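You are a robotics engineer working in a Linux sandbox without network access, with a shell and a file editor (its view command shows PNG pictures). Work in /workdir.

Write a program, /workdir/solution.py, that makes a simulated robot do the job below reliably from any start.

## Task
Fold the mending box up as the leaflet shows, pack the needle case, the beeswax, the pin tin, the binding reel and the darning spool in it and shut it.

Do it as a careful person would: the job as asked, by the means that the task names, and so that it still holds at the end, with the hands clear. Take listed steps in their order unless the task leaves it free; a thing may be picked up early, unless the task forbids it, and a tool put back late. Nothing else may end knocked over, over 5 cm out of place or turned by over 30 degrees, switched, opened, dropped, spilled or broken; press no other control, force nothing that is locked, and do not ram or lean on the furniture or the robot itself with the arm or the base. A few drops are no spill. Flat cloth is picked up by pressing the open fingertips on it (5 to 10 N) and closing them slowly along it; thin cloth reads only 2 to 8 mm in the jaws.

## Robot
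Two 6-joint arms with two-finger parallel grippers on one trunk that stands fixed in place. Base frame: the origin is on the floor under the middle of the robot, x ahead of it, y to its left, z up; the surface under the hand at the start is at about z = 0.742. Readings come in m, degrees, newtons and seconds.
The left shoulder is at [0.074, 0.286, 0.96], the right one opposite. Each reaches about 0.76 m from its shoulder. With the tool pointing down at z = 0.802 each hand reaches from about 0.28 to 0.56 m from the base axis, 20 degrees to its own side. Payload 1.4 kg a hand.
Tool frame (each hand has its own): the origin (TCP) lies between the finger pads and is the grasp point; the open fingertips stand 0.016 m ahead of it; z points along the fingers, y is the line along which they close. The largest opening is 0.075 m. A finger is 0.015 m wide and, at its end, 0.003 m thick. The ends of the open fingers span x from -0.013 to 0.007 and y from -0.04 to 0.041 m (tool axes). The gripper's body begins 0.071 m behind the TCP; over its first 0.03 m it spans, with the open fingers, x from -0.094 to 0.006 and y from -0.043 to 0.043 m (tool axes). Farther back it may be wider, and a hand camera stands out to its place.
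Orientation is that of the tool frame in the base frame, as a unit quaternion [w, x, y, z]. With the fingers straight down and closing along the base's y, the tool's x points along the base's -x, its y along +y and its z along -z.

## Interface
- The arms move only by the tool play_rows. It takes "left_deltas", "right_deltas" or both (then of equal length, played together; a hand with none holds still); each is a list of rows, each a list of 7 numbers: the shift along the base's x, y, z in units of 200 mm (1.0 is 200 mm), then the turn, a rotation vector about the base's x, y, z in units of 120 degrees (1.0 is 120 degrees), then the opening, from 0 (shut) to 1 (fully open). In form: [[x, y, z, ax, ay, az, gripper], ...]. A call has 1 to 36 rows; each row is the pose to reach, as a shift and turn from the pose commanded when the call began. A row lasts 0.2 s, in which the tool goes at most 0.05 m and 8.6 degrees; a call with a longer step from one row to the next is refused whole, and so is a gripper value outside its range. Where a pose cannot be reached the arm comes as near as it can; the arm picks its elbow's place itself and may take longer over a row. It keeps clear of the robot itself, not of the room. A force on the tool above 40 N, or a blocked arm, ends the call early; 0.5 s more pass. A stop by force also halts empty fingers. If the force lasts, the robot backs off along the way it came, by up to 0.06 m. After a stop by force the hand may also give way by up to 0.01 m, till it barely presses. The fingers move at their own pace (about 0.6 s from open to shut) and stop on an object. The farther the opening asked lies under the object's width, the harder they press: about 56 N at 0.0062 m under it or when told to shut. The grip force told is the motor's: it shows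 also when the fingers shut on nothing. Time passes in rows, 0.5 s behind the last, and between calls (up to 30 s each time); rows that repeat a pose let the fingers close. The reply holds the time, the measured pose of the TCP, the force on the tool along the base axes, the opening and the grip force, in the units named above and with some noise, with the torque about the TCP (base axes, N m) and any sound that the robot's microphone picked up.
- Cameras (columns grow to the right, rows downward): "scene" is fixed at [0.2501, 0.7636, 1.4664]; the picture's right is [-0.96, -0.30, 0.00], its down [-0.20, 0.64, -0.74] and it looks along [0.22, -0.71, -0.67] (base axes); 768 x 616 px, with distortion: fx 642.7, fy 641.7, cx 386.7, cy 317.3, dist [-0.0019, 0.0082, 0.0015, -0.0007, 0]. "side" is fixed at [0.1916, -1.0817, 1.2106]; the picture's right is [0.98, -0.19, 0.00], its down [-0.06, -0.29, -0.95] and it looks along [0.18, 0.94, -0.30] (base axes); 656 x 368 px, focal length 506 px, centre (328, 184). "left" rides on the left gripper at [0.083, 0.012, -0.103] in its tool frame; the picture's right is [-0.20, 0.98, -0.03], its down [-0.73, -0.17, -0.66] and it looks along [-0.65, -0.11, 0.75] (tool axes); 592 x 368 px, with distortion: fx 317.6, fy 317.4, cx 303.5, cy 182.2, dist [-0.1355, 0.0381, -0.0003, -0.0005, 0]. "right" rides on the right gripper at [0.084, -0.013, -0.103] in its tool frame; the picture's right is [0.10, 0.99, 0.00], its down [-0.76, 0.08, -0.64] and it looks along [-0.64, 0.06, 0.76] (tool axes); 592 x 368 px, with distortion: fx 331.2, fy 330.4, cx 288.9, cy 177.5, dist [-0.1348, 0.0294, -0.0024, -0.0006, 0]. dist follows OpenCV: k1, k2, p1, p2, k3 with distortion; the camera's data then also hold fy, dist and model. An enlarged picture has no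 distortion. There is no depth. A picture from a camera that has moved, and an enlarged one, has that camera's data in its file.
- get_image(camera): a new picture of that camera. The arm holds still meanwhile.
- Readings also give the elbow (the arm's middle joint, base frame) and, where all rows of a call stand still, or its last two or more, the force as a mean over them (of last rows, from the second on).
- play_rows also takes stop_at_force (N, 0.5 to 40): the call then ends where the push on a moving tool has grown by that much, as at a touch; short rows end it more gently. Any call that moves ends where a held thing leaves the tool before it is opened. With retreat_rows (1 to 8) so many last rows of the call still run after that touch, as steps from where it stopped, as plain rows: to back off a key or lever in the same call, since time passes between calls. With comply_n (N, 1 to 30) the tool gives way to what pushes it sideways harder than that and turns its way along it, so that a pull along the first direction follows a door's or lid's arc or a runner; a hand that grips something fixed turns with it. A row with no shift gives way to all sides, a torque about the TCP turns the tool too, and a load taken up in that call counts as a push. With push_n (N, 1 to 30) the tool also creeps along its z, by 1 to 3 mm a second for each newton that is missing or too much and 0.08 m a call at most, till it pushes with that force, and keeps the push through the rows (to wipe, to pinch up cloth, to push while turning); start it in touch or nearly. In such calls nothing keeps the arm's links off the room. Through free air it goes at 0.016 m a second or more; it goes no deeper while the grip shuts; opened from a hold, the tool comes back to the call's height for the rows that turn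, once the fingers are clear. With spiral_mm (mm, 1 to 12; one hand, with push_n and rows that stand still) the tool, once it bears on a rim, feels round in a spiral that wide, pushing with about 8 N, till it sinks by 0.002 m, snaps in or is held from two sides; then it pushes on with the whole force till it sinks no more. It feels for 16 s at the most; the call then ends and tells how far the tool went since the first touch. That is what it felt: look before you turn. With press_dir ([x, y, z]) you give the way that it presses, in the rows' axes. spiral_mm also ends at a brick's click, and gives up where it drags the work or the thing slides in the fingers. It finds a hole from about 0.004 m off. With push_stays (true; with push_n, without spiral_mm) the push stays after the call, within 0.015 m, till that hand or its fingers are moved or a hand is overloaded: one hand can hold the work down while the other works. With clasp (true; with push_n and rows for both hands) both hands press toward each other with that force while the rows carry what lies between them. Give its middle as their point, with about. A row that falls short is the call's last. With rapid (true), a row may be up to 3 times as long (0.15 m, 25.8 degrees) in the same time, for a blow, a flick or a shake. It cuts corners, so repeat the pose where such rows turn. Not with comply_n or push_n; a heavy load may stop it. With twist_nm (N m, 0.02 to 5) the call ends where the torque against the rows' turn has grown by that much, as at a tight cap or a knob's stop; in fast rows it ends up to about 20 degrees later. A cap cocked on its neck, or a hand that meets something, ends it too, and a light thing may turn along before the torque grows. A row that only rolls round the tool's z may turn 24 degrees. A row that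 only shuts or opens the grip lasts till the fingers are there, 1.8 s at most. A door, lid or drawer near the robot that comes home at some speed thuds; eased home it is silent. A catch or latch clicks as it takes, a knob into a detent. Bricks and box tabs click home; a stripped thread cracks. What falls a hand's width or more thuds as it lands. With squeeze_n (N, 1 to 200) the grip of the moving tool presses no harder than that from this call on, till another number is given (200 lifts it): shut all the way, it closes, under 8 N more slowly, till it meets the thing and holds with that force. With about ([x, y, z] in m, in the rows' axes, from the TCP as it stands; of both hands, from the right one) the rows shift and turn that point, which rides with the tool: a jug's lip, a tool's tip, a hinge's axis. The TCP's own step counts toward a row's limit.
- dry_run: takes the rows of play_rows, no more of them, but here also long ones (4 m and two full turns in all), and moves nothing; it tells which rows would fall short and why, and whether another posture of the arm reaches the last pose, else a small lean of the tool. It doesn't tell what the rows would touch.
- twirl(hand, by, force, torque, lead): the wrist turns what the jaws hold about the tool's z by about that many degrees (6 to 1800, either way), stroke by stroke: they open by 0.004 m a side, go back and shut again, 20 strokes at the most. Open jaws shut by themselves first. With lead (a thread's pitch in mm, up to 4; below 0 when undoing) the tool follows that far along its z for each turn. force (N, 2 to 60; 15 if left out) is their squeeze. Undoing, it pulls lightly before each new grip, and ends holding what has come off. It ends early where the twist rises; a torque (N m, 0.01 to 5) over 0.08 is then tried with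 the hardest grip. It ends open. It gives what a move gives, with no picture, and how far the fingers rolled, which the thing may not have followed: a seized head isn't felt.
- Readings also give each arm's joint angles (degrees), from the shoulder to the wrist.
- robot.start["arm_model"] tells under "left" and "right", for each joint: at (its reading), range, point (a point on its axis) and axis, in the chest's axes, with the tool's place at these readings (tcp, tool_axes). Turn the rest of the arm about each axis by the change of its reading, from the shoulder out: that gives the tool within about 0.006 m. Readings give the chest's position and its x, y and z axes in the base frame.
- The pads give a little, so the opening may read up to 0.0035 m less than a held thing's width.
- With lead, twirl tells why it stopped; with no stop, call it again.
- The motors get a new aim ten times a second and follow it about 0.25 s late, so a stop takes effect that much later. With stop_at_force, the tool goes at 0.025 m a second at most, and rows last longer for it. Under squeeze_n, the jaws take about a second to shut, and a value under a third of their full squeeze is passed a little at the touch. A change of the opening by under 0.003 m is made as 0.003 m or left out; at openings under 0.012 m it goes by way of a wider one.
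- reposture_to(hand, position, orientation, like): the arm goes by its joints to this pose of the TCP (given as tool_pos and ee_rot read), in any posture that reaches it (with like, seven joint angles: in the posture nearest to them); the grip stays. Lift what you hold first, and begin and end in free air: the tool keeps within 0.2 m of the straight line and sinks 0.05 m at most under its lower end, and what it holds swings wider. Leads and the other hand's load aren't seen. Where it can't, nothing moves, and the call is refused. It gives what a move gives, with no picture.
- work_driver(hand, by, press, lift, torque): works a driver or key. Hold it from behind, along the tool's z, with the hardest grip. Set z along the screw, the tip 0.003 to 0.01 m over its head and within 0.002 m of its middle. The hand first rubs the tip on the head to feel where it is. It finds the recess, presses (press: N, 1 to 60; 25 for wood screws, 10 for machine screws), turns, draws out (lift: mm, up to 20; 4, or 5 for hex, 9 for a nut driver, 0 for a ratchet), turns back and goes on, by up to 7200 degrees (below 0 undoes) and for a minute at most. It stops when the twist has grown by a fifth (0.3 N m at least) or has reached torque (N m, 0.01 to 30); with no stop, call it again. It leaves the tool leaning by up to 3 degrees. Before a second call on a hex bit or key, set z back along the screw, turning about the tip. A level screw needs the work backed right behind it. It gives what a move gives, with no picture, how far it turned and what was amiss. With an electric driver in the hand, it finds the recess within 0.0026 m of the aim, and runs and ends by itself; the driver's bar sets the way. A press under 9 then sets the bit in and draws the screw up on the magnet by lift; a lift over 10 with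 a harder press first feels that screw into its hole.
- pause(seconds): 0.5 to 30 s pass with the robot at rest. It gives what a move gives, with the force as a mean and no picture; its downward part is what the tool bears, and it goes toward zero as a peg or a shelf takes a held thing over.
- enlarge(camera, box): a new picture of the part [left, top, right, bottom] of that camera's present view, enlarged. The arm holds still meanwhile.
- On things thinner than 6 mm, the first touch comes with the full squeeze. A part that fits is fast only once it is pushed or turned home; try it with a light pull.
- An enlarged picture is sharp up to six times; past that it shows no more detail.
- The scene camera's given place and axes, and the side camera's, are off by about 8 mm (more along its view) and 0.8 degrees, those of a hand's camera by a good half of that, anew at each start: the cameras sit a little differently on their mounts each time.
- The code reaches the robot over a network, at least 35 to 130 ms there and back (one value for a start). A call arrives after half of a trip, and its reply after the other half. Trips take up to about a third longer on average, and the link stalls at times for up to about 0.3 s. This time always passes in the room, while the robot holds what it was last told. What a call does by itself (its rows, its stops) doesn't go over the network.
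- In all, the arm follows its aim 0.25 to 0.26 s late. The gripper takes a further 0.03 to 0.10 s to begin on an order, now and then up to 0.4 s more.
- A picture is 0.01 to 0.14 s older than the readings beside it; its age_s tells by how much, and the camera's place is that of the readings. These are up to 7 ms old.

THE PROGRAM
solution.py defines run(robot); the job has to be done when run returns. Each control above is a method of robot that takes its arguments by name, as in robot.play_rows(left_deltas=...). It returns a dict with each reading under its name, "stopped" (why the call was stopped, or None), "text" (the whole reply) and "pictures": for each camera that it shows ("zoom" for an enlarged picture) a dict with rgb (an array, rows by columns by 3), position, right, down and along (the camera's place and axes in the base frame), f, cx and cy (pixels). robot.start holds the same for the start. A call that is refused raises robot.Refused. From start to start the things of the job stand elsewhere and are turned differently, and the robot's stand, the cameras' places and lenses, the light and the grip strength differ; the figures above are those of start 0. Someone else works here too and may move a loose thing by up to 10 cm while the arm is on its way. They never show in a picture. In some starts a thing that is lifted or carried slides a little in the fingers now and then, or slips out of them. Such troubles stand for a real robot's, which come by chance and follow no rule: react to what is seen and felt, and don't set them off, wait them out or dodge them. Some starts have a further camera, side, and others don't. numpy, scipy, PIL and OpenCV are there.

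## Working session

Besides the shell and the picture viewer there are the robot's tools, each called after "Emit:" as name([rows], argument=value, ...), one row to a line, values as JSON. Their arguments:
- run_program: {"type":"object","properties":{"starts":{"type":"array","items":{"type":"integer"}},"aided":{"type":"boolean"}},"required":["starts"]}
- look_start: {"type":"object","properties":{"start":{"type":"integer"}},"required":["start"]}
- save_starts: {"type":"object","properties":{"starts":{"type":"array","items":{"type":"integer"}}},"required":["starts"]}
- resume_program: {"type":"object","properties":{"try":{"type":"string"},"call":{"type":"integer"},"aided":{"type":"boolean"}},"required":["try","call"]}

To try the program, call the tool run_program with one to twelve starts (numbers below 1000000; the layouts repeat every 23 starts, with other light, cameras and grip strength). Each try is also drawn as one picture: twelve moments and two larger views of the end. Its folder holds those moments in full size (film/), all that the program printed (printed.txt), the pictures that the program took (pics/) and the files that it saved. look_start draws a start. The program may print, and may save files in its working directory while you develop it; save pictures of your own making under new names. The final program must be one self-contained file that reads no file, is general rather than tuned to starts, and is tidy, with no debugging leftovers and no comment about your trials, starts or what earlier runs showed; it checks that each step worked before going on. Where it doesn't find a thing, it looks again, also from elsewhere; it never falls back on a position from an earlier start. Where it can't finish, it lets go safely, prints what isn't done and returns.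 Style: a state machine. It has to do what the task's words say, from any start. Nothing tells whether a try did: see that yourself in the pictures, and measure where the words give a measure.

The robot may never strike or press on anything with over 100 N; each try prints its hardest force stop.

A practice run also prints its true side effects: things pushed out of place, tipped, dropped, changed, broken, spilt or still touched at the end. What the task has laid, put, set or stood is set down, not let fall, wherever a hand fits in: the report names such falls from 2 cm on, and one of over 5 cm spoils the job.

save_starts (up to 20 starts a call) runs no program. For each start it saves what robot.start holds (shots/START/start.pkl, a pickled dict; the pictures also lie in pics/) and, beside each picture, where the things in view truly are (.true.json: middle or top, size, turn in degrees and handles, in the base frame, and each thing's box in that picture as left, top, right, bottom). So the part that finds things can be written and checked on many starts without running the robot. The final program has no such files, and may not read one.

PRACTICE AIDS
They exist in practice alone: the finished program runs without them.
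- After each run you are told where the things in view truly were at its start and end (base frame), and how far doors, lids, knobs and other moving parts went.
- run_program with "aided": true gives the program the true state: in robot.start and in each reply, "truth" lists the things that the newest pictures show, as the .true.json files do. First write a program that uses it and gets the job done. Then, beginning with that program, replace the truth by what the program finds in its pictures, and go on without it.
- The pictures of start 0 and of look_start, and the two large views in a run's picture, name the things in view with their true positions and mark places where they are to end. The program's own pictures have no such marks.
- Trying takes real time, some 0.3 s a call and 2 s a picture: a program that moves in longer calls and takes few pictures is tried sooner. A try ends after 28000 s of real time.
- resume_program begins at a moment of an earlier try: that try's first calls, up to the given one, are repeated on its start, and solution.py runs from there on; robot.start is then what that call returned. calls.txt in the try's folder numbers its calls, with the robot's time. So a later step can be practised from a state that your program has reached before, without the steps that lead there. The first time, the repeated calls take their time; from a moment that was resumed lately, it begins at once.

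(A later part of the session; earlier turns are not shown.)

```bash
cd /workdir; cat src/job.py
```

```text
# ---------------------------------------------------------------------------------------------
# The job, as a state machine. After every action the next state is read from what was seen.
# ---------------------------------------------------------------------------------------------

FLOOR = list(itertools.product((-60, 0, 60), (-45, 0, 45)))
POSTURES = [dict(tilt=tilt, bearing=bearing, roll=roll, follow=follow) for tilt, step in ((0, 360), (20, 60), (40, 45))
            for bearing in range(0, 360, step) for roll in range(0, 360, 45) for follow in (0, 0.7)]
SIDES, EARS, WINGS = ('sideL', 'sideR'), ('rearL', 'rearR', 'earL', 'earR'), ('wingL', 'wingR')
State = namedtuple('State', 'task due action tries')


class Job(Hands):
    def __init__(self, robot):
        super().__init__(robot)
        self.ready, self.upset = False, False
        self.squared, self.packed, self.bends, self.tries = set(), set(), {}, Counter()

    def states(self):
        """The states in the leaflet's order: the task, whether it is still due, its action, and how often that may run."""
        def open_tray(due):
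            return lambda: not self.locked and due()

        return [State('clear the hands', lambda: self.upset, self.recover, 30),
                State('find the box', lambda: not self.ready, self.prepare, 3),
                State('raise the side walls', open_tray(lambda: self.under(70, SIDES)), self.raise_side, 16),
                State('fold in the ears', open_tray(lambda: self.box['front'] < 70 and self.under(80, EARS)), self.fold_ear, 14),
                State('raise the front wall', open_tray(lambda: self.under(14, ['front'])), lambda: self.rock('front', 65, 0), 5),
                State('square the side walls', open_tray(lambda: self.box['front'] < 70 and set(SIDES) - self.squared), self.square_side, 14),
                State('lock the front wall', lambda: not self.locked, self.roll_front, 6),
                State('raise the back wall', lambda: self.under(22, ['back']), lambda: self.rock('back', 90, 10), 5),
                State('fold the wings and the flap', lambda: not self.lid_down() and self.under(82, WINGS) + self.under(42, ['flap']), self.fold_edge, 14),
                State('pack the items', lambda: len(self.packed) < len(KINDS), self.pack, 20),
                State('shut the lid', lambda: self.box['back'] + self.box['lid'] < 176, self.shut, 5)]

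    def run(self):
        while True:
            state = next((state for state in self.states() if state.due()), None)
            if state is None:
                return print('The box is folded, packed and shut.')
            if self.tries[state.task] == state.tries:
                return print('Not done: could not %s, nor do what comes after that.' % state.task)
            if self.ready and not self.tries[state.task]: save(self, state.task.split()[0] + '_' + state.task.split()[2])  #D
            self.tries[state.task] += 1
            try:
                state.action()
            except (Stuck, self.robot.Refused) as trouble:
                log('STUCK', state.task, trouble)  #D
                print('Trying to %s: %s' % (state.task, trouble))
                self.upset = True

    def under(self, angle, creases):
        return [name for name in creases if self.box[name] < angle]

    def lid_down(self):
        return self.box['back'] + self.box['lid'] > 135

    def overbend(self, crease, usual, wanted):
        """How far to bend a crease: farther than last time by as much as it then sprang back too far."""
        return min(max(usual, self.bends[crease] + min(wanted - self.box[crease], 10)), usual + 20) if crease in self.bends else usual

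    def bend(self, steps):
        plan = self.work(steps)
        self.bends[plan.step.worked[0]] = plan.option.get('angle', 0)

    def recover(self):
        self.let_go()
        if self.ready:
            self.survey(*self.worked)
            self.locked &= self.box['front'] > 75
        self.upset = False

    def prepare(self):
        self.find_blank()
        self.map_ground([self.fixed_shot(min(self.fixed))])
        shots = [shot for arm in self.arms for shot in self.calibrate(arm)]
        for y in (0.35, 0.1, -0.1):
            shots += self.view_from(vec(0.42, y, self.table), 0.42)
        self.park(*self.arms)
        self.refind_blank()
        self.map_ground(shots + [self.fixed_shot(min(self.fixed))])
        self.seek_items(KINDS)
        self.ground.mark_board(self.items.values())
        show_ground(self, shots)  #D
        self.ready = True

    def raise_side(self):
        """A flat side wall gives no hold; so one of its ears is lifted first, and the wall swung up by that in two goes."""
        steps = []
        for side in self.under(70, SIDES):
            ears = ['ear' + side[-1], 'rear' + side[-1]]
            if self.box[side] < 25 and len(self.under(18, ears)) == 2:
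                steps += [Step(ear_lift, choices(ear=[ear], flip=FLIPS, follow=[0.35]), [ear], pin=(20, FLOOR)) for ear in ears]
            else:
                ear = max(ears, key=self.box.angles.get)
                angle, backward, dwell = (85, 0, 0) if self.box[side] < 25 else (152, 12, 10)
                options = choices(ear=[ear], twist=(0, 12, 24, 36), skew=range(-50, 71, 15), flip=FLIPS, angle=[angle], backward=[backward])
                steps.append(Step(side_fold, options, [side, ear], dwell))
        self.work(steps)

    def fold_ear(self):
        self.bend([Step(ear_fold, [dict(posture, ear=ear, angle=self.overbend(ear, 153, 89)) for posture in POSTURES], [ear], 8, (12, FLOOR))
                   for ear in self.under(80, EARS)])
        self.squared.clear()

    def rock(self, crease, angle, dwell):
        self.work([Step(rocking, choices(crease=[crease], side=SIDES, skew=(0, 10, 20, 30, 38, 46), flip=FLIPS, angle=[angle]), [crease], dwell)])

    def square_side(self):
        steps = [carry_step([side], [], [95 - self.box[side]], worked=[side], dwell=5) for side in SIDES if side not in self.squared]
        self.squared.update(self.work(steps).step.worked)

    def roll_front(self):
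        worked, self.heard = ['front', 'inner'], ''
        if self.box['front'] > 75 and self.box['top'] + self.box['inner'] > 150:
            self.work([carry_step(['front'], [], worked=worked)])
        else:
            self.squared.clear()
            options = choices(x=(-30, 0, 30), skew=(-40, -20, 0, 20, 40), flip=FLIPS, tilt=(20, 30, 40))
            self.work([Step(rolling, options, worked, pin=(25, list(itertools.product((-50, -25, 0, 25, 50), (10, 35)))))])
        self.locked = self.box['front'] > 80 and 'click' in self.heard

    def fold_edge(self):
        """Wings take two goes, as the wrist cannot turn far enough for one."""
        bends = [('flap', self.overbend('flap', 108, 52), 0)] if self.box['flap'] < 42 else []
        bends += [(wing, 100, 0) if self.box[wing] < 30 else (wing, self.overbend(wing, 150, 89), 10) for wing in self.under(82, WINGS)]
        self.bend([Step(edge_fold, choices(panel=[panel], along=(-40, 40), skew=range(-60, 61, 15), flip=FLIPS, twist=(0, 18, 35),
                                           sink=(0, 20, 40) if panel == 'flap' else (0, 25), angle=[angle]), [panel], dwell) for panel, angle, dwell in bends])

    def pack(self):
        """Pack the item that is hardest to reach; after the last one, see that all lie where the lid can shut over them."""
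        self.worked, left = (), [name for name in KINDS if name not in self.packed]
        found = set(left) - set(self.seek_items(left))
        if not found:
            raise Stuck('the %s is nowhere to be seen' % left[0])
        name = max(sorted(found), key=lambda name: min(np.linalg.norm(self.items[name].T[:3, 3] - arm.base) for arm in self.arms))
        self.transfer(name)
        self.packed.add(name)
        if len(self.packed) == len(KINDS):
            unseen = self.spot_items(KINDS, self.view_from(self.box.at(0, 0), 0.26))
            if unseen:
                self.seek_items(unseen)
            self.packed = {name for name, item in self.items.items() if stowed(self.box, item)}
            self.survey()

    def shut(self):
        def team_at(*terms):
            if self.box not in stocks:
                stocks[self.box] = [Repertoire(self.box, step) for step in steps]
            return self.duet(stocks[self.box][0], stocks[self.box][1:], *terms)

        stocks, skews = {}, range(-45, 46, 15)
        steps = [Step(lid_push, choices(x=(-30, 0, 30), tilt=(30, 40, 52), bearing=range(120, 241, 20), roll=(-30, 0, 30, 150, 180, 210))),
                 Step(steadying, choices(depth=(8, 10, 13), skew=skews, flip=FLIPS)), Step(tucking, choices(x=(-25, 0, 25), skew=skews, flip=FLIPS))]
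        push, hold, tuck = self.arrange(team_at)
        self.worked = ('back', 'lid', 'flap')
        self.lower_lid(push, hold)
        self.tuck_flap(push, tuck)
        self.survey('back', 'lid')


def run(robot):
    robot = spy(robot)  #D
    Job(robot).run()
```

```bash
cd /workdir; cat src/base.py src/carton.py src/arm.py src/bench.py
```

```text
import itertools
import math
from collections import Counter, namedtuple
from functools import cached_property

import numpy as np
import cv2
from scipy import ndimage
from scipy.optimize import least_squares
from scipy.spatial.distance import cdist
from scipy.spatial.transform import Rotation as Rot

DEG = math.pi / 180
MM = 0.001
UP = np.array([0.0, 0.0, 1.0])


def vec(*a):
    return np.array(a, float)


def unit(v):
    v = np.asarray(v, float)
    return v / np.linalg.norm(v)


def rot(v):
    """Rotation matrix of a rotation vector."""
    return cv2.Rodrigues(np.asarray(v, float))[0]


def rotvec(R):
    return Rot.from_matrix(R).as_rotvec()


def pose(R=None, p=(0, 0, 0)):
    T = np.eye(4)
    if R is not None:
        T[:3, :3] = R
    T[:3, 3] = p
    return T


def inv(T):
    return pose(T[:3, :3].T, -T[:3, :3].T @ T[:3, 3])


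def apply(T, P):
    return np.asarray(P, float) @ T[:3, :3].T + T[:3, 3]


def turn_about(point, axis, angle):
    R = rot(np.asarray(axis, float) * angle)
    return pose(R, point - R @ point)


def blend(A, B, t):
    return pose(rot(rotvec(B[:3, :3] @ A[:3, :3].T) * t) @ A[:3, :3], A[:3, 3] + t * (B[:3, 3] - A[:3, 3]))


def apart(A, B):
    """Distance and angle between two poses."""
    return np.linalg.norm(A[:3, 3] - B[:3, 3]), np.linalg.norm(rotvec(B[:3, :3] @ A[:3, :3].T))


def shifted(T, d):
    return pose(T[:3, :3], T[:3, 3] + np.asarray(d, float))


def aimed(z, x):
    """Tool orientation with the fingers along z and the camera side as near to x as can be."""
    z, x = unit(z), np.asarray(x, float)
    x = unit(x - z * (z @ x))
    return np.column_stack([x, np.cross(z, x), z])


def level_axes(yaw):
    c, s = np.cos(yaw), np.sin(yaw)
    return np.stack([c, s, 0 * c], -1), np.stack([-s, c, 0 * c], -1)


def heading(T):
    return math.atan2(T[1, 0], T[0, 0])


def wrap(angle):
    return (angle + math.pi) % (2 * math.pi) - math.pi


class Stuck(Exception):
    """A step cannot be carried out as things stand."""


# ---------------------------------------------------------------------------------------------
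# The carton: rigid panels on creases. Flat coordinates in mm: x to the right, y toward the lid.
# ---------------------------------------------------------------------------------------------

THICK = 3 * MM
HALF_W, HALF_D, WALL = 91.5, 76.55, 43.3
PANELS = {}


def add_panel(name, parent, hinge, away, outline, creases):
    """`creases` numbers the sides of the outline that are folds rather than cuts."""
    PANELS[name] = dict(parent=parent, hinge=vec(*hinge, 0) * MM, axis=np.cross(vec(*away, 0), UP),
                        outline=np.array(outline, float) * MM, creases=creases)


def add_pair(name, parent, hinge, away, outline, creases):
    for side, m in (('L', vec(-1, 1)), ('R', vec(1, 1))):
        add_panel(name + side, parent if parent in PANELS else parent + side, hinge * m, away * m, outline * m, creases)


def mirrored(*half):
    return list(half) + [(-x, y) for x, y in reversed(half)]


add_panel('floor', None, (0, 0), (0, 1), mirrored((91.5, -76.55), (91.5, 76.55)), (0, 1, 2, 3))
add_pair('side', 'floor', (91.5, 0), (1, 0), [(91.5, -73.2), (134.9, -73.2), (134.9, 73.2), (91.5, 73.2)], (0, 2, 3))
add_pair('ear', 'side', (114, -73.2), (0, -1), [(94.8, -73.2), (94.8, -130), (123, -130), (133, -109.8), (133, -73.2)], (4,))
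add_pair('rear', 'side', (114, 73.2), (0, 1), [(133, 73.2), (133, 103.5), (123, 124), (95, 124), (95, 73.2)], (4,))
add_panel('front', 'floor', (0, -76.55), (0, -1), mirrored((93.1, -119.8), (93.1, -76.55)), (1, 3))
add_panel('top', 'front', (0, -119.8), (0, -1), mirrored((89.3, -126.5), (89.3, -119.8)), (1, 3))
add_panel('inner', 'top', (0, -126.5), (0, -1),
          mirrored((32.7, -168.4), (35.2, -171.4), (65.6, -171.4), (68.1, -168.4), (85.8, -168.4), (89.3, -126.5)), (5,))
add_panel('back', 'floor', (0, 76.55), (0, 1), mirrored((91.9, 76.55), (91.9, 119.7)), (1, 3))
add_panel('lid', 'back', (0, 119.7), (0, 1), mirrored((88.4, 119.7), (88.4, 263.2)), (0, 1, 2, 3))
add_pair('wing', 'lid', (87, 191), (1, 0), [(88.4, 126.3), (95.3, 128.3), (101.1, 132.3), (108.2, 140), (115.4, 150.9),
                                            (122.3, 164.9), (122.3, 243), (88.4, 256.2)], (7,))
add_panel('flap', 'lid', (0, 263.2), (0, 1), mirrored((82.8, 263.2), (70.6, 298.4)), (3,))
SLOT = np.array([(32.2, -72.9), (32.2, -68.4), (68.6, -68.4), (68.6, -72.9)]) * MM
NAMES = list(PANELS)
PARENT = np.array([NAMES.index(panel['parent'] or 'floor') for panel in PANELS.values()])


def edge_points(spacing=4 * MM):
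    """Points along the cut edges and the hinges, their outward normals, their panel's number, and which are on a cut."""
    found = []
    loops = [(i, p['outline'], p['creases'], 1) for i, p in enumerate(PANELS.values())]
    for index, outline, creases, outward in loops + [(0, SLOT * (m, 1), (), -1) for m in (1, -1)]:
        sense = outward * np.sign(cv2.contourArea(outline.astype(np.float32), True))
        for k, (a, b) in enumerate(zip(outline, np.roll(outline, -1, 0))):
            length = np.linalg.norm(b - a)
            t = (b - a) / length
            out = sense * vec(t[1], -t[0], 0)
            hinge = index > 0 and out @ np.cross(PANELS[NAMES[index]]['axis'], UP) > 0.99
            if (hinge or k not in creases) and length > 6 * MM:
                found += [[*(a + s * t), 0, *out, index, k not in creases] for s in np.linspace(2.5 * MM, length - 2.5 * MM, int(length / spacing))]
    found = np.array(found)
    return found[:, :3], found[:, 3:6], found[:, 6].astype(int), found[:, 7] > 0


EDGE_AT, EDGE_OUT, EDGE_OF, IS_CUT = edge_points()


def within(polygon, P):
    a, b = polygon, np.roll(polygon, -1, 0)
    x, y = P[:, :1], P[:, 1:2]
    spans = (a[:, 1] > y) != (b[:, 1] > y)
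    return (spans & (x < a[:, 0] + (y - a[:, 1]) * (b[:, 0] - a[:, 0]) / (b[:, 1] - a[:, 1] + 1e-12))).sum(1) % 2 == 1


class Carton:
    """The pose of the floor's middle, and each crease's angle in degrees."""

    def __init__(self, T, angles=None):
        self.T = T
        self.angles = dict.fromkeys(NAMES[1:], 0.0)
        self.angles.update(angles or {})
        frames = {'floor': T}
        for name in NAMES[1:]:
            p = PANELS[name]
            frames[name] = frames[p['parent']] @ turn_about(p['hinge'], p['axis'], self.angles[name] * DEG)
        self.frame = frames
        self.stack = np.array(list(frames.values()))

    def __getitem__(self, name):
        return self.angles[name]

    def bent(self, **angles):
        return Carton(self.T, {**self.angles, **angles})

    def placed(self, T):
        return Carton(T, self.angles)

    def at(self, x, y, z=0.0, panel='floor'):
        return apply(self.frame[panel], vec(x, y, z) * MM)

    def along(self, x, y, z=0.0, panel='floor'):
        return self.frame[panel][:3, :3] @ vec(x, y, z)

    def carry(self, index, flat):
        """Where flat points on the numbered panels are."""
        F = self.stack[index]
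        return np.einsum('nij,nj->ni', F[:, :3, :3], flat) + F[:, :3, 3]

    def outline(self):
        return self.carry(EDGE_OF, EDGE_AT)

    def hides(self, eye, P, own):
        """Which points lie behind another panel than their own."""
        hidden = np.zeros(len(P), bool)
        for i, panel in enumerate(PANELS.values()):
            back = inv(self.stack[i])
            e, Q = apply(back, eye), apply(back, P)
            face = np.sign(e[2]) * THICK / 2
            k = np.where(((Q[:, 2] - face) * np.sign(e[2]) < -0.6 * MM) & (own != i))[0]
            if len(k):
                for level in (face, np.clip(Q[k, 2], -THICK / 2, THICK / 2)):
                    hidden[k] |= within(panel['outline'], Q[k] + (e - Q[k]) * ((level - Q[k, 2]) / (e[2] - Q[k, 2]))[:, None])
        return hidden


def box_distance(P, low, high):
    return np.linalg.norm(np.maximum(np.maximum(np.subtract(low, P), P - high), 0), axis=-1)


def ball_gap(A, B):
    """The least room between each set of balls in A and the one set B."""
    return ((cdist(A.reshape(-1, 4)[:, :3], B[:, :3]) - B[:, 3]).min(1).reshape(A.shape[:-1]) - A[..., 3]).min(-1)


def panel_gaps(frames, balls):
    """The room between each ball and each panel, as [..., ball, panel]."""
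    gaps = []
    for i, panel in enumerate(PANELS.values()):
        F = frames[..., i, :3, :]
        local = (balls[..., :3] - F[..., None, :, 3]) @ F[..., :3]
        gaps.append(box_distance(local, [*panel['outline'].min(0), -THICK / 2], [*panel['outline'].max(0), THICK / 2]) - balls[..., 3])
    return np.stack(gaps, -1)


# ---------------------------------------------------------------------------------------------
# The arms
# ---------------------------------------------------------------------------------------------

OPEN = 0.075
TIP = vec(0, 0, 0.016)
JOINTS = [0, 1, 3, 4, 5, 6]
LINKS, FINGERS, PADS = 16, 50, 36  # how many balls cover the arm's links, the fingers, and their front halves
FRICTION = vec(0.13, 0.22, 0.22, 0.15, 0.15, 0.18) * DEG
STIFFNESS = vec(80, 80, 80, 10, 10, 10)
GIVE = 0.45 * MM  # how far the fingertips yield to each newton without the readings showing it
# What calibration finds: joint zeros, mount tilt, mount shift, camera turn, camera shift, wrist give.
ERROR_USUAL = np.r_[np.zeros(6), 0, -1.2 * DEG, np.zeros(9), 0.4 * DEG]
ERROR_SPREAD = np.r_[vec(1.5, 1.5, 1.2, 2.5, 2.5, 3, 0.3, 0.4) * DEG, [0.015] * 3, [0.4 * DEG] * 3, [0.005] * 3, 0.15 * DEG]


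def tip_at(R, tip):
    """Tool pose with the point between the fingertips at `tip`."""
    return pose(R, np.asarray(tip, float) - R @ TIP)


def slanted(out, angle):
    """Direction at this angle from the vertical toward `out`."""
    return out * np.sin(angle)[..., None] + UP * np.cos(angle)[..., None]


class Arm:
    """One arm: its joints, the errors of its readings, and what it was last told. Takes arrays of postures."""

    def __init__(self, side, start):
        model, chest = start['arm_model'][side], np.array(start['chest position'])
        at, p = np.array(model['at'])[JOINTS] * DEG, np.array(model['point'])[JOINTS] + chest
        self.side, self.mirror = side, -np.sign(model['axis'][0][2])
        self.low, self.high = (np.array(model['range'])[JOINTS] + (1.5, -1.5)).T * DEG
        self.low[[2, 4]], self.high[4] = (27 * DEG, 12 * DEG), 168 * DEG
        self.base, out = vec(*p[0, :2], p[1, 2]), level_axes(-self.mirror * at[0])[0]
        self.lengths = np.linalg.norm([p[1] - self.base, p[2] - p[1], p[3] - p[2], np.cross(p[4] - p[3], model['axis'][JOINTS[4]])], axis=1)
        self.crank = at[1] + at[2] - math.atan2((p[3] - p[2]) @ out, (p[3] - p[2])[2])
        self.hand = np.zeros(3)
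        self.hand = apply(inv(self.chain(at)[0]), model['tcp'] + chest)
        self.errors = ERROR_USUAL.copy()
        self.read(start)
        self.mount = inv(self.reading) @ View(start['pictures'][side]).T
        self.shape = self.hand_shape()
        self.gap = min(self.width, OPEN)
        self.restart()

    def read(self, reply):
        if self.side + '_tool_pos' in reply:
            w, x, y, z = reply[self.side + '_ee_rot']
            self.reading = pose(Rot.from_quat([x, y, z, w]).as_matrix(), reply[self.side + '_tool_pos'])
            self.q = self.inverse(self.reading)
            self.force = np.array(reply.get(self.side + '_mean force', reply[self.side + '_contact_force']))
            self.width = reply[self.side + '_grip_width']

    def restart(self):
        """Take the present reading as what was last commanded."""
        self.command, self.goal = self.reading.copy(), self.q.copy()
        self.slip, self.bias, self.push = np.zeros(6), np.zeros(3), np.zeros(3)

    def chain(self, q):
        """Tool pose, and a point and the axis of each joint, of the ideal arm."""
        q, m = np.moveaxis(q, -1, 0), self.mirror
        out, across = level_axes(-m * q[0])
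        pitch = q[1] + q[2] + q[3]
        ahead, over = slanted(out, pitch), slanted(out, pitch - math.pi / 2)
        links = [0 * out, out, slanted(out, q[1]), slanted(out, q[1] + q[2] - self.crank), ahead, 0 * out]
        points = self.base + np.cumsum(np.stack(links, -2) * np.r_[0, self.lengths, 0][:, None], -2)
        z = ahead * np.sin(q[4])[..., None] - m * across * np.cos(q[4])[..., None]
        x = m * np.cross(z, over) * np.sin(q[5])[..., None] - over * np.cos(q[5])[..., None]
        T = np.zeros(z.shape[:-1] + (4, 4)) + np.eye(4)
        T[..., :3, :3] = np.stack([x, np.cross(z, x), z], -1)
        T[..., :3, 3] = points[..., 5, :] + T[..., :3, :3] @ self.hand
        return T, points, np.stack([0 * out - m * UP, across, across, across, m * over, -m * z], -2)

    def inverse(self, T):
        """The ideal arm's joints for a tool pose; the elbow comes out straight where it is too far."""
        x, z, m = T[..., :3, 0], T[..., :3, 2], self.mirror
        wrist = T[..., :3, 3] - T[..., :3, :3] @ self.hand - self.base
        yaw = np.arctan2(wrist[..., 1], wrist[..., 0])
        out, across = level_axes(yaw)
        pitch = np.arctan2((z * out).sum(-1), z[..., 2]) % (2 * math.pi)
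        over = slanted(out, pitch - math.pi / 2)
        shoulder, upper, fore, last = self.lengths
        r, h = (wrist * out).sum(-1) - shoulder - last * np.sin(pitch), wrist[..., 2] - last * np.cos(pitch)
        elbow = np.arccos(np.clip((r * r + h * h - upper ** 2 - fore ** 2) / (2 * upper * fore), -1, 1))
        rise = np.arctan2(r, h) - np.arctan2(fore * np.sin(elbow), upper + fore * np.cos(elbow))
        return np.stack([-m * yaw, rise, elbow + self.crank, pitch - rise - elbow - self.crank, np.arccos(np.clip(-m * (z * across).sum(-1), -1, 1)),
                         np.arctan2(m * (x * np.cross(z, over)).sum(-1), -(x * over).sum(-1))], -1)

    def faults(self, q, errors=None):
        """By how much the real joints differ from their readings, and the real mount from the ideal one."""
        e = self.errors if errors is None else errors
        pitch, load = q[..., 1:4].sum(-1), np.zeros(q.shape)
        load[..., 3], load[..., 4] = 1.3 * np.sin(pitch), -0.55 * np.cos(q[..., 4]) * np.cos(pitch)
        return e[:6] + e[17] * load + 0.08 * DEG * np.tanh(load / 0.05), shifted(turn_about(self.base - 0.04 * UP, vec(e[6], e[7], 0), 1), e[8:11])

    def true_chain(self, q, errors=None):
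        """The chain of the real arm, at joint readings q."""
        off, M = self.faults(q, errors)
        T, points, axes = self.chain(q + off)
        return M @ T, apply(M, points), axes @ M[:3, :3].T

    def reach(self, T):
        """The joint readings at which the real tool has this pose."""
        q = self.inverse(inv(self.faults(self.q)[1]) @ T)
        return q - self.faults(q - self.faults(q)[0])[0]

    def spare(self, q):
        """How far the joints are from their limits."""
        return np.minimum(q - self.low, self.high - q).min(-1)

    def camera(self, q, errors=None):
        e = self.errors if errors is None else errors
        return self.true_chain(q, e)[0] @ self.mount @ pose(rot(e[11:14]), e[14:17])

    @property
    def T(self):
        return self.true_chain(self.q)[0]

    @property
    def aim(self):
        return self.true_chain(self.goal)[0]

    @property
    def tip(self):
        return apply(self.T, TIP)

    def lean(self, q, push):
        """How far each joint must be sent beyond q for the fingertips to push with this force."""
        T, points, axes = self.chain(q)
        tip = T[..., :3, :3] @ TIP + T[..., :3, 3]
        return (np.cross(axes, tip[..., None, :] - points) * push[..., None, :]).sum(-1) / STIFFNESS

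    def hand_shape(self):
        """Balls that cover the shut hand: x, y, z and radius in the tool frame, and which way each goes as it opens."""
        balls = []
        for back, radius, across in ((2, 2, (4, 0, -5)), (8, 2.5, (4, -3, -10)), (16, 3, (3, -6, -15)), (25, 4, (2, -9, -20)),
                                     (36, 6, (0, -13, -26)), (49, 9, (-3, -18, -33)), (63, 12, (-6, -25, -44)),
                                     (79, 14, (-8, -32, -56, -80))):
            balls += [(x, m * radius, 16 - back, radius, m) for x in across for m in (1, -1)]
        balls += [(x, y, -82, 13, 0) for x in (-6, -31, -57, -82) for y in (-31, 0, 31)]
        balls += [(-44, 0, z, 31, 0) for z in (-112, -140, -168)] + [(-80, 0, -103, 14, 0)]
        lens = self.mount[:3, 3] / MM - 12 * self.mount[:3, 2]
        balls += [(*(lens + t * (vec(-16, 0, -122) - lens)), 18 if t == 0 else 8, 0) for t in np.arange(0, 1, 0.17)]
        return np.array(balls) * (MM, MM, MM, MM, 0.5)

    def hand_balls(self, T, gap):
        local = self.shape[:, :3] + np.multiply.outer(gap, self.shape[:, 4:] * (0, 1, 0))
        P = local @ np.swapaxes(T[..., :3, :3], -1, -2) + T[..., None, :3, 3]
        return np.concatenate([P, 0 * P[..., :1] + self.shape[:, 3:4]], -1)

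    def link_balls(self, q):
        _, p, axes = self.true_chain(q)
        p, axes = np.moveaxis(p, -2, 0), np.moveaxis(axes, -2, 0)
        bulge = 0.05 * np.cross(p[3] - p[2], axes[2]) / self.lengths[2]
        links = [(p[j] + t * (p[j + 1] - p[j]), 0.048) for j in (1, 2) for t in np.linspace(0, 1, 6)]
        links += [(p[2] + t * (p[3] - p[2]) + (1 - t) * bulge, 0.04) for t in (0.25, 0.5)]
        links += [(p[4] + 0.06 * self.mirror * axes[4], 0.038), ((p[3] + p[4]) / 2 + 0.02 * self.mirror * axes[4], 0.04)]
        return np.stack([np.concatenate([P, 0 * P[..., :1] + radius], -1) for P, radius in links], -2)

    def balls(self, q, gap):
        """Balls that cover the whole arm in the base frame, the upper arm's first."""
        return np.concatenate([self.link_balls(q), self.hand_balls(self.true_chain(q)[0], gap)], -2)


class Rig:
    """Moves one or both arms along paths of joint readings."""

    def __init__(self, robot):
        self.robot = robot
        self.left, self.right = self.arms = [Arm(side, robot.start) for side in ('left', 'right')]
        self.heard = ''

    def other(self, arm):
        return self.right if arm is self.left else self.left

    def take(self, reply):
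        for arm in self.arms:
            arm.read(reply)
        self.heard += ' '.join(line for line in reply['text'].splitlines() if 'sound' in line or 'heard' in line)
        return reply

    def play(self, tracks, speed=0.15, spin=35, **options):
        """tracks: for each arm equally many (joint readings, opening, push); speed in m/s, spin in degrees/s."""
        keys = {arm: np.array([np.r_[key] for key in [(arm.goal, arm.gap, arm.push)] + track]) for arm, track in tracks.items()}
        spans = []
        for arm, K in keys.items():
            P = [arm.chain(k[:6])[0] for k in K]
            halfway = [arm.chain(k[:6])[0] for k in (K[1:] + K[:-1]) / 2]
            steps = 2.1 * np.array([np.maximum(apart(a, m), apart(m, b)) for a, m, b in zip(P, halfway, P[1:])])
            change = np.abs(np.diff(K, axis=0))
            spans += [steps[:, 0] / speed, steps[:, 1] / DEG / spin, change[:, :6].max(1) / DEG / 45,
                      change[:, 6] / min(0.1, 2 * speed), change[:, 7:].max(1) / 12]
        clock = np.r_[0, np.cumsum(np.max(spans, 0) + 1e-6)]
        times = np.linspace(0, clock[-1], int(clock[-1] / 0.2) + 2)[1:]
        for part in np.array_split(times, (len(times) + 35) // 36):
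            rows = {arm.side + '_deltas': self.rows(arm, np.array([np.interp(part, clock, k) for k in K.T]).T) for arm, K in keys.items()}
            reply = self.take(self.robot.play_rows(**rows, **options))
            if reply['stopped'] or 'out of reach' in reply['text']:
                for arm in keys:
                    arm.restart()
                raise Stuck('the move was cut short: %s' % (reply['stopped'] or 'out of reach'))

    @staticmethod
    def rows(arm, steps):
        """Rows for play_rows, leading each joint by the angle that friction and the push hold it back."""
        rows, first = [], arm.command
        for step in steps:
            arm.slip = np.clip(arm.slip + (step[:6] - arm.goal) / (0.2 * DEG), -1, 1)
            arm.goal, arm.gap, arm.push = step[:6], step[6], step[7:]
            T = shifted(arm.chain(arm.goal + arm.slip * FRICTION + arm.lean(arm.goal, arm.push))[0], arm.bias)
            far, turn = apart(arm.command, T)
            arm.command = T = blend(arm.command, T, 1 / max(1, far / 0.049, turn / DEG / 8.5))
            row = np.r_[(T[:3, 3] - first[:3, 3]) / 0.2, rotvec(T[:3, :3] @ first[:3, :3].T) / DEG / 120, np.clip(arm.gap / OPEN, 0, 1)]
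            rows.append(row.tolist())
        return rows

    def trace(self, paths):
        """Joint tracks for straight moves through (tool pose, opening, push) stations."""
        paths = {arm: [(arm.aim, arm.gap, arm.push)] + list(path) for arm, path in paths.items()}
        tracks = {arm: [(arm.goal,)] for arm in paths}
        for i in range(1, len(next(iter(paths.values())))):
            far, turn = np.max([apart(path[i - 1][0], path[i][0]) for path in paths.values()], 0)
            count = int(max(far / 0.012, turn / DEG / 5)) + 1
            for arm, path in paths.items():
                (A, a, f), (B, b, g) = path[i - 1], path[i]
                for t in np.arange(1, count + 1) / count:
                    q = arm.reach(blend(A, B, t))
                    if arm.spare(q) < 0:
                        raise Stuck('the %s hand cannot reach' % arm.side)
                    tracks[arm].append((q, a + t * (b - a), f + t * (g - f)))
        return {arm: track[1:] for arm, track in tracks.items()}

    def follow(self, paths, speed=0.1, **options):
        self.play(self.trace(paths), speed, **options)

    def move(self, arm, *poses, gap=None, push=np.zeros(3), speed=0.1, **options):
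        self.follow({arm: [(T, arm.gap if gap is None else gap, push) for T in poses or [arm.aim]]}, speed, **options)

    def settle(self, *arms, within=0.7 * MM, free=None):
        """Nudge the hands until they stand where they were sent. `free` gives the directions in which a hand in touch can move."""
        axes = {arm: np.array((free or {}).get(arm, np.eye(3))) for arm in arms}
        for gain in (0.8, 0.7, 0.6, 0.6):
            off = {arm: axes[arm] @ (apply(arm.aim, TIP) - arm.tip) @ axes[arm] for arm in arms}
            off = {arm: d for arm, d in off.items() if np.linalg.norm(d) > within}
            if not off:
                return
            for arm, d in off.items():
                arm.bias = np.clip(arm.bias + gain * d, -0.015, 0.015)
            self.play({arm: [(arm.goal, arm.gap, arm.push)] for arm in off})


# ---------------------------------------------------------------------------------------------
# The bench: what is known about the surroundings, and safe travel through them
# ---------------------------------------------------------------------------------------------

PARKING = [vec(swing, -28, 114, 70, 90, 0) * DEG for swing in (-45, -62, -25, -80, 0, 22)]


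class Bench(Rig):
    def __init__(self, robot):
        super().__init__(robot)
        self.random = np.random.default_rng(1)
        self.fixed = {name: View(pic) for name, pic in robot.start['pictures'].items() if name in ('scene', 'side')}
        self.lenses = {arm.side: robot.start['pictures'][arm.side] for arm in self.arms}
        for arm in self.arms:
            arm.parking = sorted(PARKING, key=lambda q: self.hidden_by(arm.balls(q, OPEN)))
        self.table = 0.742
        self.box, self.ground = None, Ground()
        self.white, self.items = {}, {}
        self.mind()

    def contains(self, point):
        return (np.abs(apply(inv(self.box.T), point)[:2]) < vec(HALF_W, HALF_D) * MM).all()

    def loose_items(self):
        return [item for item in self.items.values() if not self.contains(item.T[:3, 3])]

    def mind(self, but=None):
        """Keep clear of all items outside the carton but the named one."""
        self.things = np.vstack([vec(9, 9, 9, 0)] + [item.balls for item in self.loose_items() if item.name != but])

    def adopt(self, box):
        """Take this for the carton's state; what is in it goes along."""
        M = box.T @ inv(self.box.T)
        self.items.update({name: item.placed(M @ item.T) for name, item in self.items.items() if self.contains(item.T[:3, 3])})
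        self.box = box

    def hidden_by(self, balls):
        """How much of the space in front of the robot the balls hide from the scene camera, in steps of 2 percent."""
        P = np.mgrid[0.2:0.65:0.03, -0.3:0.5:0.03, 0.75:0.86:0.1].reshape(3, -1).T
        return round(50 * behind(balls, P, self.fixed['scene'].T[:3, 3]).mean())

    def room(self, arm, B):
        """The least room between an arm's balls and the robot's trunk, its own shoulder and the things that stand about."""
        shelf = box_distance(B[..., :3], (-0.3, -0.45, 0), (0.135, 0.45, 0.905))
        trunk = np.minimum(shelf, np.hypot(B[..., 0] + 0.02, B[..., 1]) - 0.06) - B[..., 3]
        hand, shoulder = B[..., LINKS:, :], B[..., :4, :] + vec(0, 0, -0.04, 0.012) * np.eye(4)[:, :1]
        own = np.linalg.norm(hand[..., None, :3] - shoulder[..., None, :, :3], axis=-1) - hand[..., 3:] - shoulder[..., None, :, 3]
        height = B[..., 2] - self.table
        about = np.minimum(np.maximum(lookup(self.ground.tall, B), height - TALL), np.maximum(lookup(self.ground.board, B), height - BOARD) + 0.025) - B[..., 3]
        low = height - B[..., 3] < 0.08
        about[low] = np.minimum(about[low], ball_gap(B[low][:, None], self.things) + 0.014)
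        return np.min([trunk[..., 3:].min(-1), own.min((-1, -2)), about.min(-1)], 0)

    def clearances(self, arm, Q, gap):
        """For each posture, the arm's room from what stands about, from the other arm, the table and the carton."""
        other = self.other(arm)
        others = np.vstack([other.balls(q, other.gap) for q in (other.q, other.goal + other.lean(other.goal, other.push))])
        B = np.concatenate([arm.balls(Q, gap), arm.balls(Q, arm.gap)[:, LINKS:LINKS + FINGERS]], 1)
        return np.stack([self.room(arm, B), ball_gap(B, others), (B[..., 2] - B[..., 3]).min(-1) - self.table,
                         panel_gaps(self.box.stack, B).min((1, 2)) if self.box else np.ones(len(Q))], 1)

    def travel(self, arm, q, gap=None, margin=0.025):
        """Take an arm to joint readings q, round everything in its way."""
        gap = arm.gap if gap is None else gap
        ends = np.array([arm.goal, q])
        least = np.minimum(self.clearances(arm, ends, gap) - 2 * MM, margin)

        def passable(a, b):
            P = np.linspace(a, b, int(np.abs(b - a) @ vec(0.55, 0.55, 0.4, 0.22, 0.2, 0.13) / 0.015) + 2)
            needed = np.minimum(margin, least + 0.06 * np.abs(P[:, None] - ends).max(2, keepdims=True)).min(1)
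            return all((self.clearances(arm, P[k], gap) >= needed[k]).all() for k in (slice(1, None, 8), slice(None)))

        def raised(p, height):
            return np.clip(arm.reach(shifted(arm.true_chain(p)[0], UP * height)), arm.low, arm.high)

        def routes():
            yield [q]
            for height in (0.04, 0.09, 0.15):
                yield [raised(arm.goal, height), raised(q, height), q]
            for tries in range(400):
                ups = [raised(p, self.random.uniform(0, 0.12)) for p in (arm.goal, q)]
                via = np.mean(ups, 0) + self.random.uniform() * (PARKING[0] - np.mean(ups, 0)) * (0, 1, 1, 0, 0, 0)
                via = np.clip(via + self.random.normal(size=6) * (5 + tries / 10) * DEG, arm.low, arm.high)
                yield [[via, q], [ups[0], via, ups[1], q], [via, ups[1], q], [ups[0], via, q]][tries % 4]

        for route in routes():
            if all(passable(a, b) for a, b in zip([arm.goal] + route, route)):
                return self.play({arm: [(p, gap, np.zeros(3)) for p in route]}, 0.22, 40)
        raise Stuck('no free way for the %s arm' % arm.side)

    def park(self, *arms):
        for arm in arms:
            if np.abs(arm.goal - arm.parking[0]).max() > DEG:
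                self.travel(arm, arm.parking[0])

    def vantage(self, arm, point, distance, bearing=None):
        """A posture from which the hand's camera looks down on the point, if wished from this bearing; or None."""
        Q = self.random.uniform(vec(-30, -20, 35, -30, 40, -112), vec(85, 80, 140, 84, 140, 112), (40000, 6)) * DEG
        C = arm.camera(Q)
        toward = point - C[:, :3, 3]
        far = np.linalg.norm(toward, axis=1)
        toward /= far[:, None]
        wish = -UP if bearing is None else -unit(UP + 0.7 * level_axes(bearing)[0])
        cost = 3 * np.abs(np.log(far / distance)) + 2 * np.linalg.norm(toward - wish, axis=1) + 0.4 * np.abs(Q - arm.goal).max(1)
        centred = np.where((toward * C[:, :3, 2]).sum(1) > 0.97)[0]
        Q = Q[centred[np.argsort(cost[centred])[:150]]]
        Q = Q[self.clearances(arm, Q, OPEN).min(1) > 0.035] if len(Q) else Q
        return Q[0] if len(Q) else None
```

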